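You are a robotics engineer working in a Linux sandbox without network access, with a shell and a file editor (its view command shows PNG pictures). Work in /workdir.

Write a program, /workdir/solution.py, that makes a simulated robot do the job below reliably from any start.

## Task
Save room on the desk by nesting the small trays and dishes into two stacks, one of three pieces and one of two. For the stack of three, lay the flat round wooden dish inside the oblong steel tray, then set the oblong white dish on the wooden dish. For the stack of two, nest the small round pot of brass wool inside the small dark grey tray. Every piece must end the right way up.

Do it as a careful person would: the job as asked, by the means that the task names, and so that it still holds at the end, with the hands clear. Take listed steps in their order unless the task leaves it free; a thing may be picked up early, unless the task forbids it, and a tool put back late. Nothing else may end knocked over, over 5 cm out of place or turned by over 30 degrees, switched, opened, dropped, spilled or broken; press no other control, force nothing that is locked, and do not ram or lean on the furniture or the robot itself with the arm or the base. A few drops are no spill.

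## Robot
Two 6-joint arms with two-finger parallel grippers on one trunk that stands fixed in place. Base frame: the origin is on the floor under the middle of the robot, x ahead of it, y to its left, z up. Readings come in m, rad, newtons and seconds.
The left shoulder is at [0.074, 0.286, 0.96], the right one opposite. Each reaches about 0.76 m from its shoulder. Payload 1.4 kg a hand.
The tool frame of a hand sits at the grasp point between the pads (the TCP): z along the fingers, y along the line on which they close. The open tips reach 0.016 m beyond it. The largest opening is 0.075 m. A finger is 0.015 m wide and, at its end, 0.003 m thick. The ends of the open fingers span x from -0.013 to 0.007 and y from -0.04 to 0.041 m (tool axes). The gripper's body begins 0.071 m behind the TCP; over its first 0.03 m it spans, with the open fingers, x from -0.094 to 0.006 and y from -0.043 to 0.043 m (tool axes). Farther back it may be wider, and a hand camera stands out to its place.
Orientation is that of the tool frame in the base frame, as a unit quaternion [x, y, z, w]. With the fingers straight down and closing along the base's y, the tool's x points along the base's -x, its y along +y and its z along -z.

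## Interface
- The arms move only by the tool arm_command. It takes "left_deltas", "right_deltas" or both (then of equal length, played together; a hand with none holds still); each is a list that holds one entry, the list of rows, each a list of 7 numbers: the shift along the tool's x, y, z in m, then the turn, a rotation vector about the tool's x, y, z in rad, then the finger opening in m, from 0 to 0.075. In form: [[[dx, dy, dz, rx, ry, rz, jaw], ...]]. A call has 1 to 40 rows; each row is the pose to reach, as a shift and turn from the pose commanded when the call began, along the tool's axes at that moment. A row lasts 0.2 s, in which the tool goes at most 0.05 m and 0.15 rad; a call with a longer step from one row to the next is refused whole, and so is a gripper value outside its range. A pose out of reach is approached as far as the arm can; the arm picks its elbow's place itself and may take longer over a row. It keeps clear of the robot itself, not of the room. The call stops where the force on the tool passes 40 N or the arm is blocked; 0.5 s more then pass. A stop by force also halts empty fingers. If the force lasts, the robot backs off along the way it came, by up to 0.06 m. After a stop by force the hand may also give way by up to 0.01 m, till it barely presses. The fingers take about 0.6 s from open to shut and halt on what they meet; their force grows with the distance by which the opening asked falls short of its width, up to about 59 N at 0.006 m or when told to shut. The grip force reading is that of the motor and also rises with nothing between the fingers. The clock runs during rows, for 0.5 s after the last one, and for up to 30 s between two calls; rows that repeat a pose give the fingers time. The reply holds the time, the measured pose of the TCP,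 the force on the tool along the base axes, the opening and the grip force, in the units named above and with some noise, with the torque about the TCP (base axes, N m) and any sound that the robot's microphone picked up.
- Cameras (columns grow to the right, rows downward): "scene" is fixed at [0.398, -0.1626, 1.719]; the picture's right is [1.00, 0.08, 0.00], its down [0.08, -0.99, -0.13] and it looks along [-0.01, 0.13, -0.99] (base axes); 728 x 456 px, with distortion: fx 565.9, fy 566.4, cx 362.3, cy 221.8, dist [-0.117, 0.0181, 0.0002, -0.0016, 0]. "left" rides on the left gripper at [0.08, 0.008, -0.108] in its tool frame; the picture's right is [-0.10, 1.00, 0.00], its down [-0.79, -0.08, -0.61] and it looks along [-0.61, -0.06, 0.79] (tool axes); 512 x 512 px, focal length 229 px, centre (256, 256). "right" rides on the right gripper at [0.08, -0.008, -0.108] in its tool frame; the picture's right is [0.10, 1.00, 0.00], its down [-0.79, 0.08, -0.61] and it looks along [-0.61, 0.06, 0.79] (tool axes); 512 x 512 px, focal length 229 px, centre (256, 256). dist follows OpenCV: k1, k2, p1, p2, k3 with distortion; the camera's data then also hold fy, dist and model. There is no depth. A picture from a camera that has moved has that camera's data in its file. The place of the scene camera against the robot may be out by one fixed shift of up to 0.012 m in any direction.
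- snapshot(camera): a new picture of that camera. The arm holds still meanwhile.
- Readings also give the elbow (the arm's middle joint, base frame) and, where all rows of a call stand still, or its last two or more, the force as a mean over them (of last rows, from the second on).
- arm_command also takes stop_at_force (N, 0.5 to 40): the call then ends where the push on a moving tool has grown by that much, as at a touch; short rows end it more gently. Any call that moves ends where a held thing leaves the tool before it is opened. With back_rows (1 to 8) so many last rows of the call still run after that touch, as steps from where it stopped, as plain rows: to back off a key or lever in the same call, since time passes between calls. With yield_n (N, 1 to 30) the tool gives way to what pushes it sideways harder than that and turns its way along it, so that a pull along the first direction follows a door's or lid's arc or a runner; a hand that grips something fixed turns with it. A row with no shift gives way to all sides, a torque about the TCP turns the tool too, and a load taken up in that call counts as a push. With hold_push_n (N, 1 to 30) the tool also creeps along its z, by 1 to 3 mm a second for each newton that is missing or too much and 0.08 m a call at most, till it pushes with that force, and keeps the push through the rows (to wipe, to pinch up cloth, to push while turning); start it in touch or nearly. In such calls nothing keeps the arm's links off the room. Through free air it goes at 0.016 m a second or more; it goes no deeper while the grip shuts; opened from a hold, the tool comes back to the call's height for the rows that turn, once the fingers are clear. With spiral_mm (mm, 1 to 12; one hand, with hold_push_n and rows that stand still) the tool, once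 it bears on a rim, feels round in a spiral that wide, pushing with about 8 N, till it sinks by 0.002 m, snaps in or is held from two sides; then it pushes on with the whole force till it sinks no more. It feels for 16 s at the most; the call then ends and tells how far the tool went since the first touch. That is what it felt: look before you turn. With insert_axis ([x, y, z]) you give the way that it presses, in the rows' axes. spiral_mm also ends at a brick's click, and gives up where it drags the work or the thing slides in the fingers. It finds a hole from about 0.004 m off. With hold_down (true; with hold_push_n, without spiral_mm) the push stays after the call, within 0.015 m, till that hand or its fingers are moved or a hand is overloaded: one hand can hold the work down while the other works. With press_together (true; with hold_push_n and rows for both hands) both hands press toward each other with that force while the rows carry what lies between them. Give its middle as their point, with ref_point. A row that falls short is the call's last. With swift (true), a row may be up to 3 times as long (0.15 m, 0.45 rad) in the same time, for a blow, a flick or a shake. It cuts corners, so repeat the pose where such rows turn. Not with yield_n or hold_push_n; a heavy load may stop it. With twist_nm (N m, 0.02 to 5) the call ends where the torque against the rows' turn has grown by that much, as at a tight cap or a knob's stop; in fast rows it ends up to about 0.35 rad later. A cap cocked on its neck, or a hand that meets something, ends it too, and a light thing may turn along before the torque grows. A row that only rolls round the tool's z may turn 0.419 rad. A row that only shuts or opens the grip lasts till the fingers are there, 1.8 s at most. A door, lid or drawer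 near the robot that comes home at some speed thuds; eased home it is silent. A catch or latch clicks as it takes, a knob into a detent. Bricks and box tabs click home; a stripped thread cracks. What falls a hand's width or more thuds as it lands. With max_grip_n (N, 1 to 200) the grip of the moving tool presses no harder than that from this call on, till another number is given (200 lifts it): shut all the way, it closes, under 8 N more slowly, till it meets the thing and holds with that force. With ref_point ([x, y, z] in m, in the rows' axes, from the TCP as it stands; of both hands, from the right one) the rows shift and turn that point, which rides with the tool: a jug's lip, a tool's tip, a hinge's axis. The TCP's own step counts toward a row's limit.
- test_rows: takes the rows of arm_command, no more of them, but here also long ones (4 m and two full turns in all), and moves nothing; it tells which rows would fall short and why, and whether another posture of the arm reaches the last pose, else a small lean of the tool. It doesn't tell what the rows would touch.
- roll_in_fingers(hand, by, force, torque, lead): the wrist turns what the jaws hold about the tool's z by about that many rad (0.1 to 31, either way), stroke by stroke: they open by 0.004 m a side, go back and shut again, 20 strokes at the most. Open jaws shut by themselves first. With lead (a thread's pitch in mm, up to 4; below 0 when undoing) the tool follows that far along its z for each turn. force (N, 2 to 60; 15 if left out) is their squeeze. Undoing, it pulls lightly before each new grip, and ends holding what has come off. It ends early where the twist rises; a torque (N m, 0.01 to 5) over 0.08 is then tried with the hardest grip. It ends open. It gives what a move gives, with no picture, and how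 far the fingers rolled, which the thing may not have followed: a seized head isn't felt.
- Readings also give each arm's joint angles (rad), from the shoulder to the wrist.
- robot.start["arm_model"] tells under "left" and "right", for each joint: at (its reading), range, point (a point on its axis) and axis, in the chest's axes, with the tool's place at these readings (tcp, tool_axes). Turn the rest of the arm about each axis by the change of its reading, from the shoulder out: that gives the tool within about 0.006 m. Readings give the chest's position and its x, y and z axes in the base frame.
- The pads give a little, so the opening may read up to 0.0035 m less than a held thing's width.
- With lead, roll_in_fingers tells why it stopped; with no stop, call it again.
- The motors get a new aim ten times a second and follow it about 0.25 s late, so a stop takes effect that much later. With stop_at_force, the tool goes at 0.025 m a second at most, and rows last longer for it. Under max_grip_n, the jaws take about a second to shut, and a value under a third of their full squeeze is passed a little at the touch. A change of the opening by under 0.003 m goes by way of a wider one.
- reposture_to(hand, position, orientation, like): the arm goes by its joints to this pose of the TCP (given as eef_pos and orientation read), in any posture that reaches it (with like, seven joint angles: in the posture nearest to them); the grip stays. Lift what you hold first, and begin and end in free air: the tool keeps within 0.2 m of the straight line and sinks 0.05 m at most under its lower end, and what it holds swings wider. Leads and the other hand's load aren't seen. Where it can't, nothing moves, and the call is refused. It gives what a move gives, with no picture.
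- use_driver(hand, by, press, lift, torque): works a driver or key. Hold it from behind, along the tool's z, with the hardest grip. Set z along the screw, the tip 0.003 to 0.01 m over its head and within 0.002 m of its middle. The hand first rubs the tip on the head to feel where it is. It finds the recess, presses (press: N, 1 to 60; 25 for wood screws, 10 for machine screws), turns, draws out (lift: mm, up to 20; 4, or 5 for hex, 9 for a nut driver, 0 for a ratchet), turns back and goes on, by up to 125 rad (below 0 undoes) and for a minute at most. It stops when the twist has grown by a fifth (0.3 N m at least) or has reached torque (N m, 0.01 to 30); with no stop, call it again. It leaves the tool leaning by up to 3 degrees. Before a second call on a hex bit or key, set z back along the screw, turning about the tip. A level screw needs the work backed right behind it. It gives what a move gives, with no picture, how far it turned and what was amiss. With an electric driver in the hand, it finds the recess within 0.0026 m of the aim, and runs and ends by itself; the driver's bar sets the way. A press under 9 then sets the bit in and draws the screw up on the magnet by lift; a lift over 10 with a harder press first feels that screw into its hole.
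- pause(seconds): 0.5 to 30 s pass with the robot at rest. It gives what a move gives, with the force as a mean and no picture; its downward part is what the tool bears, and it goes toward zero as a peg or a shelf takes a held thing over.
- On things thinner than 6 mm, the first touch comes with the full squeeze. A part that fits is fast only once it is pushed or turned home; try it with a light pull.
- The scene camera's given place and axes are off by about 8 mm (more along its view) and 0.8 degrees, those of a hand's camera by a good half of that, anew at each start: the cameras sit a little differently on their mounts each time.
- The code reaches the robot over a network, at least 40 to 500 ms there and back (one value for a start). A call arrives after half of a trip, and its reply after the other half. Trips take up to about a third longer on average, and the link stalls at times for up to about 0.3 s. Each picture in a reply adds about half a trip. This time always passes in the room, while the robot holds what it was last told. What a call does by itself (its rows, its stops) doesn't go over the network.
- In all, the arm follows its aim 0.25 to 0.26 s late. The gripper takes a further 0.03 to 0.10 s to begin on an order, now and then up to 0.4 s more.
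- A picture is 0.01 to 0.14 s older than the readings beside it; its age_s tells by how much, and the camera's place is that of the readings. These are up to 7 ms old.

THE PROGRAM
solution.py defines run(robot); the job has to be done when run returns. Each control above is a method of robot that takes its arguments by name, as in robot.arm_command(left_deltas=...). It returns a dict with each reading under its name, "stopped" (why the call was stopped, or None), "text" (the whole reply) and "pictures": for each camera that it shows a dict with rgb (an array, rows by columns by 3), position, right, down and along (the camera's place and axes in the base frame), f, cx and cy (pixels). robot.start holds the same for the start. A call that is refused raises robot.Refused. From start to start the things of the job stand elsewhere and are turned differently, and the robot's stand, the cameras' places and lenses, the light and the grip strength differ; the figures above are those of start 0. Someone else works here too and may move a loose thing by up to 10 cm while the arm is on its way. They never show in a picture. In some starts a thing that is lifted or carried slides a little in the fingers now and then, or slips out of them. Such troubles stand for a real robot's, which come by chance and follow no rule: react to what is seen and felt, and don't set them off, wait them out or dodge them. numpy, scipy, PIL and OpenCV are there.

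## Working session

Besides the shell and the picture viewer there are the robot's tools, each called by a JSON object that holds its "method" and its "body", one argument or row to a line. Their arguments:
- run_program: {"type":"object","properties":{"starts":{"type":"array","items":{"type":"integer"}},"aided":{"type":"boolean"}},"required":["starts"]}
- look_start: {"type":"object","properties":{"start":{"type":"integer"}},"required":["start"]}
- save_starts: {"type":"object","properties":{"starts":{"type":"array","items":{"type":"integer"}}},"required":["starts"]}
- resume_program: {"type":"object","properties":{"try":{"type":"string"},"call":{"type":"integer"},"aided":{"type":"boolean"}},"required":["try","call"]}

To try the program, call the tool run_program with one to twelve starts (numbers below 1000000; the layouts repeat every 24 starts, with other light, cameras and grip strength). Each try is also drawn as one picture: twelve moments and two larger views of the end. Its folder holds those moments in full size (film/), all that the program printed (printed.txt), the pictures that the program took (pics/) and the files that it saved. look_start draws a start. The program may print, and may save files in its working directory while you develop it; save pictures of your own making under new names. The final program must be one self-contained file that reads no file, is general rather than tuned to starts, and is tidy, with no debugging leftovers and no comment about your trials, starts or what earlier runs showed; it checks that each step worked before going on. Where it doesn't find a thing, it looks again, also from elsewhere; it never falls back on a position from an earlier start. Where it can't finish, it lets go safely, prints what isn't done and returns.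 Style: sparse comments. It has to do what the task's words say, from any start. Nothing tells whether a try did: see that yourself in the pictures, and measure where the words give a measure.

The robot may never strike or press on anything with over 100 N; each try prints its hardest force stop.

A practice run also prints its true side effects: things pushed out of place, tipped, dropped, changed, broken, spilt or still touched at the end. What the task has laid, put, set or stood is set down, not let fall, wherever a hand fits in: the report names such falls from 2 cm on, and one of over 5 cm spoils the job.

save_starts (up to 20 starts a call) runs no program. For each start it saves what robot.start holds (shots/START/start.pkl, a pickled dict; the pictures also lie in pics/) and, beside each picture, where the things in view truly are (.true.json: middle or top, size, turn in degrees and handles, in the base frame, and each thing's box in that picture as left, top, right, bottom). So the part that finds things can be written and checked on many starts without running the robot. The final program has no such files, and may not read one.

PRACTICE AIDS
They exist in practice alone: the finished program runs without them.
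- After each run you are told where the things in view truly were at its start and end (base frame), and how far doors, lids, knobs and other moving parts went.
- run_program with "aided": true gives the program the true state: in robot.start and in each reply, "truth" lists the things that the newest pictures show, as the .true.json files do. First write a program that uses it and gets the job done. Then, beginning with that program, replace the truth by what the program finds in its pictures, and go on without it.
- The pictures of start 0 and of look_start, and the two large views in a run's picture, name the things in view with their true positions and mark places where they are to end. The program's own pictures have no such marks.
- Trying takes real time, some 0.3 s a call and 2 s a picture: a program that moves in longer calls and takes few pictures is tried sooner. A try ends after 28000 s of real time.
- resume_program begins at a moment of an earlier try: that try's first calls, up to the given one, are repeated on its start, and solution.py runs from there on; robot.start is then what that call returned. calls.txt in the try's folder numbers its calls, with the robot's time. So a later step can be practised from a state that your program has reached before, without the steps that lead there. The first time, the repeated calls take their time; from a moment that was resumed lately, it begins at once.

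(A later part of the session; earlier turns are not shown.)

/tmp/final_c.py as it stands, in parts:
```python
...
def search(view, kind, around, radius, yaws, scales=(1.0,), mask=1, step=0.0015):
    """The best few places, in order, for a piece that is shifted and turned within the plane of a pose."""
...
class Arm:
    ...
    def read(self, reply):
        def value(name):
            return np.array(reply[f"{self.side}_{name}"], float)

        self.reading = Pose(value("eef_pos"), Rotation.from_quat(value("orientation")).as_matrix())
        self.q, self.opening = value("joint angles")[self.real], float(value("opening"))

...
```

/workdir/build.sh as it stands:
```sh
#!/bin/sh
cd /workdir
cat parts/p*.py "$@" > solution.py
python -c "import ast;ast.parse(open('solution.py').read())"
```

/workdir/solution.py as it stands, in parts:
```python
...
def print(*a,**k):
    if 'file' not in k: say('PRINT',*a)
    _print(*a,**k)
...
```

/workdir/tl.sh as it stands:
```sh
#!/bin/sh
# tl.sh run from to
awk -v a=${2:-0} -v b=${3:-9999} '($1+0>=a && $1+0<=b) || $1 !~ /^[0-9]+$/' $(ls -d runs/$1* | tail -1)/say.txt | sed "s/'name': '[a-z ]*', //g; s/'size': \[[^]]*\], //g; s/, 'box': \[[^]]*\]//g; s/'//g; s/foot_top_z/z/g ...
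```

```bash
cd /workdir && cat parts/p*.py | sed -n 831,1303p
```

```text
TILTS = np.radians([-15, 0, 8, 15, 22, 28, 34, 38, 42, 46, 49, 52, 54])

Plan = namedtuple("Plan", "cost arm grip style spot")


def grip_on(kind, yaw, tilt, wall):
    """A piece's pose in the tool frame: round ones are held across, the white dish by one long wall."""
    axes, s = hand_axes(yaw, tilt), SHAPES[kind]
    p = [0, wall * (s.width - s.wall) / 2, 0] - axes @ PAD
    p[2] = TIP_HEIGHT[kind] - (TIPS @ axes.T)[:, 2].min()
    return Pose(p, axes).inverse()


def jaw_for(kind):
    return SHAPES[kind].width + 0.013 if is_round(kind) else 0.03


def holds(arm, kind):
    return HELD_WIDTH[kind][0] < arm.opening < HELD_WIDTH[kind][1]


def backed(pose, distance):
    """Drawn back, half along the fingers and half upward."""
    return Pose(pose.p + distance * (UP - pose.R[:, 2]) / 2, pose.R)


def beside(pose, distance):
    return Pose(pose.p + distance * pose.R[:, 1], pose.R)


def shifted(kind, before, after):
    change = before.twist_to(after)
    return np.linalg.norm(change[:2]) > 0.012 or (not is_round(kind) and abs(wrap(change[5], np.pi)) > 0.1)


class Planner:
    """Chooses the arm and the grip from where the pieces stand."""

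    def __init__(self, arms, tracker):
        self.arms, self.tracker = arms, tracker
        self.tried, self.homes = Counter(), {}

    def seat(self, kind, grip, turn, spot=None):
        """Where a piece comes to rest in its tray, or on a spot of the desk.

        The white dish is a touch longer than the tray's opening: the end under the hand camera goes down
        onto the wooden dish and the other end lies on the rim.
        """
        middle = levelled(spot or self.tracker.pose(STEPS[kind])) @ upright(0, 0, 0, turn)
        if spot or is_round(kind):
            return middle.raised(0 if spot else FLOOR)
        end, wall = np.sign(grip.R[0, 0]), np.sign(grip.inverse().p[1])
        return middle @ Pose([-0.005 * end, -0.0005 * wall, 0.0143], rot([0, 0.105 * end, 0]))

    def crowding(self, tool, opening, kinds):
        """How far the fingers and the camera come within a safe margin of these pieces' walls."""
        edge = np.array([np.add(a, np.subtract(b, a) * t) for a, b, _ in FINGER_EDGES for t in (0, 0.25, 0.5, 0.75)])
        points = tool.place(np.vstack(both_fingers(edge, opening) + [CAMERA]))
        worst = 0.0
        for kind in kinds:
            x, y, z = self.tracker.pose(kind).inverse().place(points).T
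            s = SHAPES[kind]
            gap = np.maximum(np.abs(outline_distance(kind, x, y) + s.wall / 2) - s.wall / 2, z - s.height)
            worst = max(worst, 0.008 - gap.min())
        return worst

    @staticmethod
    def strain(arm, tool, margin=0.04):
        """A cost for reaching down to a pose; infinite where the arm can't."""
        costs = []
        if tool.place(HAND)[:, 2].min() + HAND_MARGIN < DESK + 0.002:
            return np.inf
        for pose in (tool, tool.raised(0.05)):
            q, reached = arm.joints_for(pose, margin)
            hand = arm.chain(q)[0].place(HAND)
            gap = hand[hand[:, 2] < BEAM_TOP, 0].min(initial=1) - BEAM_FRONT
            if not reached or gap < 0:
                return np.inf
            room = np.minimum(q - arm.limits[:, 0], arm.limits[:, 1] - q).min()
            costs.append(1.5 * ramp(q[2], 0.95, 0.5) ** 2 + ramp(room, 0.25, 0) + 0.1 * abs(q[5])
                         + 0.2 * abs(q[4] - np.pi / 2) + 0.5 * ramp(gap, 0.025, 0))
        return max(costs)

    @staticmethod
    def bearing(arm, pose):
        """The heading from the shoulder to a pose, in that pose's axes."""
        return np.arctan2(*(pose.p - arm.points[0])[1::-1]) - pose.yaw

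    def best_turn(self, arm, kind, grip, spot=None, margin=0.04):
        """The cost of putting down a piece so held, and its turn against its tray or spot."""
        others = [other for other in self.tracker.poses
                  if other != kind and (spot or STEPS[kind] not in (other, STEPS.get(other)))]
        opening = SHAPES[kind].width + 0.003 if is_round(kind) else 0.01

        def cost(turn):
            tool = self.seat(kind, grip, turn, spot) @ grip.inverse()
            tight = self.crowding(tool, opening, [STEPS[kind]]) if is_round(kind) else 0
            return self.strain(arm, tool, margin) + 120 * tight + 200 * self.crowding(tool, opening, others)

        turns = self.bearing(arm, spot or self.tracker.pose(STEPS[kind])) + SWINGS - grip.inverse().yaw - np.pi
        return min((cost(turn), turn) for turn in (turns if is_round(kind) else (0, np.pi)))

    def best_plan(self, kind, arms, piece=None, spot=None):
        piece, plans = piece or self.tracker.pose(kind), [Plan(np.inf, None, None, None, None)]
        others = [other for other in self.tracker.poses if other != kind]
        for arm in arms:
            if is_round(kind):
                families = [(self.bearing(arm, piece) + SWINGS, 0)]
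            else:
                families = [([yaw], wall) for yaw in (0, np.pi) for wall in (-1, 1)]
            for tilt in TILTS:
                for family, (yaws, wall) in enumerate(families):
                    def pick_cost(yaw):
                        tool = piece @ grip_on(kind, yaw, tilt, wall).inverse()
                        askew = 4 * abs(tool.R[2, 1]) * is_round(kind)
                        return self.strain(arm, tool) + 200 * self.crowding(tool, jaw_for(kind), others) + askew

                    cost, yaw = min((pick_cost(yaw), yaw) for yaw in yaws)
                    if cost < np.inf:
                        grip, style = grip_on(kind, yaw, tilt, wall), (kind, arm.side, tilt, family)
                        cost += self.best_turn(arm, kind, grip, spot)[0] + 1.5 * abs(tilt) + 2 * tilt ** 2
                        cost += 0 if spot else 2 * ramp(tilt, 0.8, 0.85)  # the camera is too low to see into a tray
                        plans.append(Plan(cost + 0.3 * self.tried[style], arm, grip, style, spot))
        return min(plans, key=lambda plan: plan.cost)

    def bare_spot(self, kind):
        """A spot of the desk with nothing on it that both arms reach, or None."""
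        points, colour, bare = self.tracker.view("scene").top_down(MIDDLE, 0.18, 0.002)
        bare &= np.hypot(*np.gradient(cv2.GaussianBlur(colour.mean(2), (0, 0), 1))) < 0.04
        for other, pose in self.tracker.poses.items():
            bare &= outline_distance(other, *np.moveaxis(pose.inverse().place(points), -1, 0)[:2]) > 0
        room = 0.002 * cv2.distanceTransform(np.pad(bare, 1).astype(np.uint8), cv2.DIST_L2, 5)[1:-1, 1:-1]
        spots = points[room > SHAPES[kind].length / 2 + 0.025]
        nearest = min(spots, key=lambda p: np.linalg.norm(p - MIDDLE.p), default=None)
        return None if nearest is None else upright(*nearest, self.tracker.pose(kind).yaw)

    def choose(self, kind):
        """Straight to the tray, or, where that is awkward, first to a spot from which the other arm goes on."""
        arms = list(self.arms.values())
        plan = self.best_plan(kind, arms)
        spot = self.bare_spot(kind) if plan.cost > AWKWARD else None
        if spot:
            first, second = self.best_plan(kind, arms, spot=spot), self.best_plan(kind, arms, piece=spot)
            if max(first.cost, second.cost) + 0.6 < plan.cost:
                return first
        return plan

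    def refuge(self, arm):
        """Where a piece just taken can be put back: if in reach, where it last lay flat on the desk."""
        kind, pose = arm.held, self.tracker.pose(arm.held)
        if kind not in self.homes or pose.p[2] < DESK + 0.002:
            self.homes[kind] = pose
            return pose
        cost, turn = self.best_turn(arm, kind, arm.grip, self.homes[kind])
        return self.seat(kind, arm.grip, turn, self.homes[kind]) if cost < np.inf else pose

    def carry_height(self, kind, goal):
        """For the piece's underside: low, yet clear of the pieces on the way."""
        way, tops = np.linspace(self.tracker.pose(kind).p, goal.p, 20), [DESK + 0.021]
        for other, pose in self.tracker.poses.items():
            gap = outline_distance(other, *pose.inverse().place(way).T[:2]).min() - SHAPES[kind].length / 2
            if other != kind and gap < 0.015:
                tops.append(hull(other, pose)[:, 2].max())
        return max(tops) + 0.013


class Job:
    def __init__(self, robot):
        self.arms = {side: Arm(robot, side) for side in PARKED}
        self.tracker = Tracker(robot, self.arms)
        self.planner = Planner(self.arms, self.tracker)
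        self.troubles = (Setback, robot.Refused)
        self.done, self.tries = set(), Counter()
        self.refuge = self.dropped = None

    @staticmethod
    def park(arm):
        if np.linalg.norm(arm.pose.p - PARKED[arm.side].p) > 0.05:
            arm.move(PARKED[arm.side], step=0.04)

    def in_tray_axes(self, kind):
        return levelled(self.tracker.pose(STEPS[kind])).inverse() @ self.tracker.pose(kind)

    def over_tray(self, kind, margin=0.0):
        known = kind in self.tracker.poses and STEPS[kind] in self.tracker.poses
        return known and outline_distance(STEPS[kind], *self.in_tray_axes(kind).p[:2]) < margin

    def seated(self, kind, slack=0.0):
        pose, tray = self.in_tray_axes(kind), STEPS[kind]
        allowed = 0.033 if self.tries[kind] >= TRIES - 2 else 0.01 if self.tracker.holder(kind) else 0.013
        if np.hypot(*pose.p[:2]) > allowed + slack:
            return False
        if is_round(kind):
            inside = outline_distance(tray, *outline(kind, pose)[0].T[:2]).max() < slack - 0.0015
            return inside and pose.p[2] < FLOOR + 0.005 + slack and pose.lean < 0.14 + 20 * slack
        low, high = sorted((pose.place(np.array([[x, -0.03, 0], [x, 0.03, 0]])) for x in (-0.055, 0.055)),
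                           key=lambda end: end[:, 2].sum())
        inside = outline_distance(tray, low[:, 0], low[:, 1]).max() < slack and abs(pose.p[1]) < 0.007 + slack
        return inside and low[:, 2].max() < 0.0145 + slack and high[:, 2].min() > 0.0145 - slack

    def locate(self, kinds, watched=()):
        """Find pieces from above, else with the hand cameras; those not found are forgotten."""
        seen = self.tracker.look("scene", watched, kinds)
        for side, x, y in VANTAGES:
            missing = [kind for kind in kinds if kind not in seen]
            if missing:
                for kind in missing:
                    self.tracker.poses.pop(kind, None)
                self.arms[side].move(Pose([x, y, DESK + 0.17], hand_axes(0, 0.4)), step=0.04)
                seen += self.tracker.look(side, sought=missing)
                self.park(self.arms[side])
        return seen

    def survey(self):
        """Find the pieces with the arms out of the way, and reopen steps whose piece has since been moved."""
        tracker = self.tracker
        for arm in self.arms.values():
            self.park(arm)
        if self.dropped:
            tracker.seek("scene", tracker.view("scene"), self.dropped)
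            self.dropped = None
        if not self.over_tray("white", margin=0.025):
            self.locate(["pot", "grey", "steel", "white"])
        elif "steel" not in self.locate(["pot", "grey", "white"], ["steel"]) and "white" in self.done:
            if "white" in tracker.poses and shifted("steel", tracker.pose("steel"), tracker.pose("white")):
                tracker.put("steel", levelled(tracker.pose("white")), Tracker.SLID)
        covered = "wood" in self.done and self.over_tray("white", margin=0.025)
        if covered:
            tracker.poses.pop("wood", None)
        else:
            self.locate(["wood"])
        self.done = {kind for kind in self.done
                     if (kind == "wood" and covered) or (self.over_tray(kind) and self.seated(kind, slack=0.002))}

    def sight(self, arm, watched=(), sought=()):
        """Look with a hand's camera, and once more after a moment if a sought piece does not show."""
        seen = self.tracker.look(arm.side, watched, sought)
        if set(sought) - set(seen):
            arm.wait()
            seen = self.tracker.look(arm.side, watched, sought)
        return seen

    def find(self, arm, kind):
        if kind not in self.sight(arm, sought=[kind]):
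            raise Setback(f"the {SHAPES[kind].name} is not in sight")
        return self.tracker.pose(kind)

    def missing(self, arm, kind):
        """Whether a piece is not between the fingers; seen edge-on, it may show by its colour only."""
        can_tell = (arm.pose @ arm.mount).p[2] > DESK + 0.028
        return can_tell and kind not in self.sight(arm, [kind]) and not self.tracker.colour_shows(kind)

    def approach(self, kind, plan):
        """Bring the open fingers to their grip; False if the piece is moved meanwhile."""
        arm, planned = plan.arm, self.tracker.pose(kind)

        def grasp():
            return self.tracker.pose(kind) @ plan.grip.inverse()

        for distance, arm.jaw in ((0.08, OPEN), (0.04, jaw_for(kind))):
            arm.move(backed(grasp(), distance))
            if shifted(kind, planned, self.find(arm, kind)):
                return False
        for _ in range(4):
            arm.settle(backed(grasp(), 0.022), sideways=0.002)
            arm.descend(grasp())
            if self.missing(arm, kind) or shifted(kind, planned, self.tracker.pose(kind)):
                return False
            miss = arm.pose.twist_to(grasp())
            across = miss[:3] @ arm.pose.R[:, 1]
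            along = np.linalg.norm(miss[:2] - across * arm.pose.R[:2, 1])
            if abs(across) < 0.004 and along < 0.003 and miss[2] > -0.0045:
                return True
        raise Setback(f"the fingers do not get round the {SHAPES[kind].name}")

    def pick(self, kind, plan):
        arm = plan.arm
        for _ in range(5):
            arm.jaw = OPEN
            arm.move(backed(self.tracker.pose(kind) @ plan.grip.inverse(), 0.15))
            self.find(arm, kind)
            plan = self.planner.best_plan(kind, [arm], spot=plan.spot)
            if not plan.arm:
                raise Setback(f"the {SHAPES[kind].name} is out of the {arm.side} arm's reach")
            self.planner.tried[plan.style] += 1
            if self.approach(kind, plan):
                break
            self.planner.tried[plan.style] -= 1
            arm.move(backed(arm.pose, np.clip(DESK + 0.1 - arm.pose.p[2], 0, 0.1)))
        else:
            raise Setback(f"the {SHAPES[kind].name} does not stay in place")
        self.tracker.handled.add(kind)
        arm.set_jaw(0.0)
        if not holds(arm, kind):
            raise Setback(f"the fingers did not close on the {SHAPES[kind].name}")
        arm.held, arm.grip = kind, arm.pose.inverse() @ self.tracker.pose(kind)
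        self.refuge = self.planner.refuge(arm)

    def watch(self, arm, *others, sought=()):
        """Look at the held piece, which may have slid in the fingers; round ones show in the opening as well."""
        kind = arm.held
        if not holds(arm, kind):
            raise Setback(f"the {SHAPES[kind].name} slipped")
        seen = self.sight(arm, [kind, *others], sought)
        if kind not in seen and not is_round(kind):
            raise Setback(f"the {SHAPES[kind].name} does not sit in the fingers as it should")
        return seen

    def lift(self, arm, goal):
        """Raise the held piece till it clears the way to a goal; returns the height of its underside."""
        height = self.planner.carry_height(arm.held, goal)
        for _ in range(5):
            short = height - hull(arm.held, self.tracker.pose(arm.held))[:, 2].min()
            if short < 0.004:
                return height
            arm.move(arm.pose.raised(short), step=0.01)
        raise Setback(f"the {SHAPES[arm.held].name} does not come up")

    def above(self, arm, seat):
        """Lift the held piece, and give the tool's pose that brings it over a seat at that height."""
        return seat.raised(self.lift(arm, seat) - hull(arm.held, seat)[:, 2].min()) @ arm.grip.inverse()

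    def set_down(self, arm, seat):
        arm.move(self.above(arm, seat))
        self.tracker.look(arm.side, [arm.held])
        arm.descend(seat @ arm.grip.inverse())
        self.let_go(arm)

    def carry(self, arm):
        """Bring the held piece to where the hand camera sees its tray; returns its turn against the tray."""
        kind, tray = arm.held, STEPS[arm.held]
        contents = ["wood"] if kind == "white" else []
        if contents and "wood" not in self.tracker.poses:
            self.tracker.put("wood", self.tracker.pose(tray).raised(FLOOR), Tracker.SLID)
        self.lift(arm, self.tracker.pose(tray))
        self.watch(arm)
        for _ in range(5):
            cost, turn = self.planner.best_turn(arm, kind, arm.grip, margin=0.01)
            if cost == np.inf:
                raise Setback(f"the {SHAPES[tray].name} is out of reach with this grip")
            expected, tool = self.tracker.pose(tray), self.above(arm, self.planner.seat(kind, arm.grip, turn))
            if kind == "white":
                views = [beside(tool, aside * np.sign(arm.grip.p[1])) for aside in (0.06, -0.075, 0.03, 0)]
                tool = next((view for view in views if self.planner.strain(arm, view, 0.01) < 1), tool)
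            arm.move(tool)
            seen = self.watch(arm, sought=contents + [tray])
            if tray not in seen and tray not in self.tracker.look("scene", sought=[tray]):
                del self.tracker.poses[tray]
                raise Setback(f"the {SHAPES[tray].name} is not in sight")
            if not shifted(tray, expected, self.tracker.pose(tray)):
                if contents and "wood" in seen and not self.seated("wood", slack=0.002):
                    raise Setback("the wooden dish has left the middle of its tray")
                return turn
        raise Setback(f"the {SHAPES[tray].name} does not stay in place")

    def place(self, arm, turn):
        kind, tray = arm.held, STEPS[arm.held]
        rim = DESK + SHAPES[tray].height - hull(kind, self.planner.seat(kind, arm.grip, turn))[:, 2].min()

        def tool(above):
            return self.planner.seat(kind, arm.grip, turn).raised(above) @ arm.grip.inverse()

        def lined_up():
            miss = self.tracker.pose(kind).twist_to(self.planner.seat(kind, arm.grip, turn))
            return np.hypot(*miss[:2]) < 0.003 and np.abs(miss[3:] * [1, 1, kind == "white"]).max() < 0.035

        for _ in range(3):
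            if kind == "white":
                arm.move(tool(rim + 0.012), step=0.02)
                self.watch(arm, tray)
            for _ in range(4):
                arm.settle(tool(rim + 0.007), sideways=0.002)
                self.watch(arm, tray)
                if lined_up():
                    break
            if kind == "white":
                arm.move(tool(0.006), step=0.005, free=False)
                self.watch(arm, tray)
            arm.descend(tool(0), near=0.0025 if is_round(kind) else 0.001, press=0.004)
            self.watch(arm, tray)
            if self.seated(kind):
                return
            arm.move(arm.pose.raised(max(tool(rim + 0.01).p[2] - arm.pose.p[2], 0.005)), step=0.007)
        raise Setback(f"the {SHAPES[kind].name} does not go into the {SHAPES[tray].name}")

    def let_go(self, arm):
        """Open just enough to come free, rise, and open fully; what stays on the fingers is taken down again."""
        if arm.held:
            self.tracker.put(arm.held, self.tracker.pose(arm.held), Tracker.LOOSE)
            arm.held = None
        start, gap = arm.pose, min(arm.opening + 0.005, OPEN) if arm.jaw == 0 else arm.jaw
        for narrower in (0, 0.001, 0.002):
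            arm.set_jaw(gap - narrower)
            if start.p[2] < DESK + 0.07:
                arm.move(start.raised(0.03), step=0.006)
            arm.set_jaw(OPEN)
            if arm.opening > OPEN - 0.004:
                break
            arm.descend(start)
        if arm.pose.p[2] < DESK + 0.11:
            arm.move(backed(arm.pose, 0.055))

    def check(self, arm, kind):
        """Look at a piece in its tray from two sides, and note its step as done if it sits well."""
        def sighted():
            return kind in self.tracker.look(arm.side, [kind, STEPS[kind]])

        sightings = sighted()
        views = [beside(arm.pose, aside) for aside in (0.05, -0.05)]
        for view in sorted(views, key=lambda view: self.planner.strain(arm, view)):
            if sightings < 2 and self.planner.strain(arm, view, 0.0) < np.inf:
                arm.move(view)
                sightings += sighted()
        if sightings and self.seated(kind):
            self.done.add(kind)
        return kind in self.done

    def nest(self, kind):
        for needed in (kind, STEPS[kind]):
            if needed not in self.tracker.poses:
                raise Setback(f"the {SHAPES[needed].name} is nowhere in sight")
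        plan = self.planner.choose(kind)
        arm = plan.arm
        if not arm:
            raise Setback(f"neither arm can take the {SHAPES[kind].name} to its tray")
        if self.over_tray(kind):
            self.tracker.put(kind, self.tracker.pose(kind), Tracker.LOOSE)
            arm.move(backed(self.tracker.pose(kind) @ plan.grip.inverse(), 0.1))
            if self.check(arm, kind):
                return
        self.pick(kind, plan)
        if plan.spot:
            turn = self.planner.best_turn(arm, kind, arm.grip, plan.spot, margin=0.01)[1]
            return self.set_down(arm, self.planner.seat(kind, arm.grip, turn, plan.spot))
        self.place(arm, self.carry(arm))
        self.let_go(arm)
        if not self.check(arm, kind):
            raise Setback(f"the {SHAPES[kind].name} does not sit well")

    def recover(self):
        """Put a held piece back down, and lift the hands clear."""
        for arm in self.arms.values():
            with suppress(*self.troubles):
                if arm.held and arm.opening > HELD_WIDTH[arm.held][0] / 2:
                    self.set_down(arm, self.refuge)
            self.dropped = arm.held or self.dropped
            with suppress(*self.troubles):
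                if arm.jaw < OPEN or arm.pose.p[2] < DESK + 0.11:
                    self.let_go(arm)

    def next_step(self):
        return next((kind for kind in STEPS if kind not in self.done and self.tries[kind] < TRIES
                     and (kind != "white" or "wood" in self.done)), None)


def run(robot):
    job = Job(robot)
    for _ in range(len(STEPS) * TRIES + 4):
        try:
            job.survey()
            kind = job.next_step()
            if kind is None:
                break
            job.tries[kind] += 1
            job.nest(kind)
        except job.troubles as trouble:
            print(f"Setback: {trouble}.")
            job.recover()
    for kind, tray in STEPS.items():
        if kind not in job.done:
            print(f"Not done: the {SHAPES[kind].name} is not nested in the {SHAPES[tray].name}.")
    if len(job.done) == len(STEPS):
        print("Both stacks are done.")
```

```bash
cd /workdir && W=260 ./tl.sh 038_start3007 56 78; ls runs/038_start3007 runs/038_start3007/pics | head -80; tail -20 runs/038_start3007/printed.txt
```

```text
 56   move l to (460.9,39.4,61.4) err (2.1,-0.7,2.3) (-0.2,-0.3,0.2) e1.20 F [4.3, -2.5, -1.8] open 1.8 
 57   move l to (460.9,39.4,61.4) err (0.3,-0.4,-1.0) (-0.2,-0.1,-0.3) e1.21 F [-0.6, -0.2, -0.8] open 1.8 
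 58 look l pot|white q0.65 z31.9 l6.2 grip(-5.0,35.9,30.1)|steel q0.95 z-0.1 l0.0
 59   move l to (460.7,39.3,48.3) err (0.7,0.5,1.6) (0.0,-0.0,-0.1) e1.23 F [1.8, 0.2, 2.5] open 1.8 contact
 60 look l pot|white q0.66 z22.4 l6.1 grip(-5.2,36.0,30.1)|steel q0.75 z-0.1 l0.1
 61   move l to (460.6,39.3,42.2) err (2.0,-0.4,7.5) (-0.1,-0.1,-0.0) e1.23 F [3.9, -2.7, 4.6] open 1.8 contact
 62   move l to (460.6,39.3,38.2) err (2.6,-1.0,7.9) (-0.3,-0.5,-0.1) e1.24 F [5.0, -3.0, 3.7] open 1.8 contact
 63 look l pot|white q0.68 z18.5 l5.0 grip(-0.5,36.1,29.0)|steel q0.71 z-0.1 l0.1
 63 SEATED white (-2.1,-1.3,18.5) (5.0,-0.2) yaw -1.1 
 64   jaw l 6.8 -> 7.3 0.0 F [-2.5, 2.5, -0.7] z 46.8
 65   move l to (462.3,39.1,76.4) err (0.0,0.3,1.0) (0.1,-0.0,0.0) e1.19 F [-0.1, 0.0, -1.8] open 7.3 
 66   jaw l 75.0 -> 74.8 0.0 F [2.3, -0.5, -2.2] z 79.0
 67   move l to (456.8,42.3,133.1) err (0.9,-1.3,4.8) (-0.4,-0.6,-0.0) e1.10 F [0.6, -0.1, -1.5] open 74.8 
 68 look l pot|white q0.76 z15.7 l1.8|steel MISSING|grey
 69   move l to (482.7,84.6,137.0) err (1.6,0.6,0.9) (0.3,-0.2,0.3) e1.11 F [5.0, -2.7, 0.5] open 74.8 
 70 look l pot|white q0.69 z15.5 l1.6|steel q0.94 z-0.1 l0.0|grey
 70 UNSEATED white (6.6,1.8,15.5) (-1.0,-1.2) yaw -0.5 
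 70 PRINT Setback: the white dish does not sit well.
 71   move l to (300.0,420.0,250.0) err (-1.5,1.1,-0.4) (-0.3,0.6,0.1) e1.57 F [1.0, -0.2, -1.8] open 74.8 
 72 look s pot q1.00 z-0.0 l0.1|white q0.95 z15.6 l1.7|steel MISSING|grey q0.95 z-0.0 l0.0
 72 PLAN white  left tilt 15 family 0 cost 0.55
 73   move l to (453.8,44.3,138.9) err (-0.1,-3.8,0.1) (-0.9,-0.3,0.4) e1.13 F [-3.5, 2.9, -1.4] open 74.8 
 74 look l pot|white q0.82 z15.4 l4.3|steel MISSING|grey
 75   move l to (479.3,84.3,137.1) err (-2.0,0.6,-1.7) (0.2,0.3,-0.1) e1.14 F [-2.8, 1.3, -0.5] open 74.8 
 76 look l pot|white q0.84 z15.3 l4.2|steel q0.96 z-0.1 l0.0|grey
 76 SEATED white (4.3,1.6,15.3) (-4.1,-0.5) yaw -0.1 
 77   move l to (300.0,420.0,250.0) err (-1.9,-0.1,0.4) (0.3,-0.1,-0.1) e1.59 F [-2.2, -1.5, -2.1] open 74.8 
 78 look s pot q0.98 z-0.1 l0.1|white q0.95 z13.2 l3.8|steel MISSING|grey q0.92 z0.0 l0.1
 78 PLAN pot  right tilt 34 family 0 cost 1.81
runs/038_start3007:
calls.txt
film
film.png
pics
printed.txt
rec.pkl
say.txt
solution.py
v003_s.jpg
v004_s.jpg
v006_r.jpg
v008_r.jpg
v010_r.jpg
v015_r.jpg
v018_r.jpg
v020_r.jpg
v023_r.jpg
v026_r.jpg
v031_r.jpg
v033_r.jpg
v035_s.jpg
v036_s.jpg
v038_l.jpg
v040_l.jpg
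v042_l.jpg
v045_l.jpg
v049_l.jpg
v052_l.jpg
v054_l.jpg
v058_l.jpg
v060_l.jpg
v063_l.jpg
v068_l.jpg
v070_l.jpg
v072_s.jpg
v074_l.jpg
v076_l.jpg
v078_s.jpg
v080_r.jpg
v082_r.jpg
v084_r.jpg
v090_r.jpg
v094_r.jpg
v096_r.jpg
v099_r.jpg
v101_r.jpg
v106_r.jpg
v108_r.jpg
v110_s.jpg

runs/038_start3007/pics:
000_left.json
000_left.png
000_right.json
000_right.png
000_scene.json
000_scene.png
003_scene.json
003_scene.png
004_scene.json
004_scene.png
007_right.json
007_right.png
009_right.json
009_right.png
012_right.json
012_right.png
018_right.json
018_right.png
022_right.json
022_right.png
024_right.json
024_right.png
028_right.json
028_right.png
032_right.json
032_right.png
038_right.json
038_right.png
Setback: the white dish does not sit well.
Both stacks are done.
```

```bash
cd /workdir && ./build.sh && cmp solution.py /tmp/final_c.py && echo same && python - <<'E'
import ast,re
src=open('solution.py').read()
t=ast.parse(src)
names=set()
for n in ast.walk(t):
    if isinstance(n,(ast.FunctionDef,ast.ClassDef)): names.add(n.name)
    if isinstance(n,ast.Import): names|={a.asname or a.name for a in n.names}
    if isinstance(n,ast.ImportFrom): names|={a.asname or a.name for a in n.names}
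    if isinstance(n,ast.Name) and isinstance(n.ctx,ast.Store): names.add(n.id)
    if isinstance(n,ast.Attribute) and isinstance(n.ctx,ast.Store): names.add(n.attr)
    if isinstance(n,ast.arg): names.add(n.arg)
for n in sorted(names):
    c=len(re.findall(r'\b'+re.escape(n)+r'\b',src))
    if c<2: print('unused?',n)
print(max(len(l) for l in src.splitlines()), len(src.splitlines()))
print([l for l in src.splitlines() if re.search(r'open\(|truth|pickle|imwrite|save',l)])
E
```

```text
same
unused? __matmul__
unused? run
119 1303
[]
```

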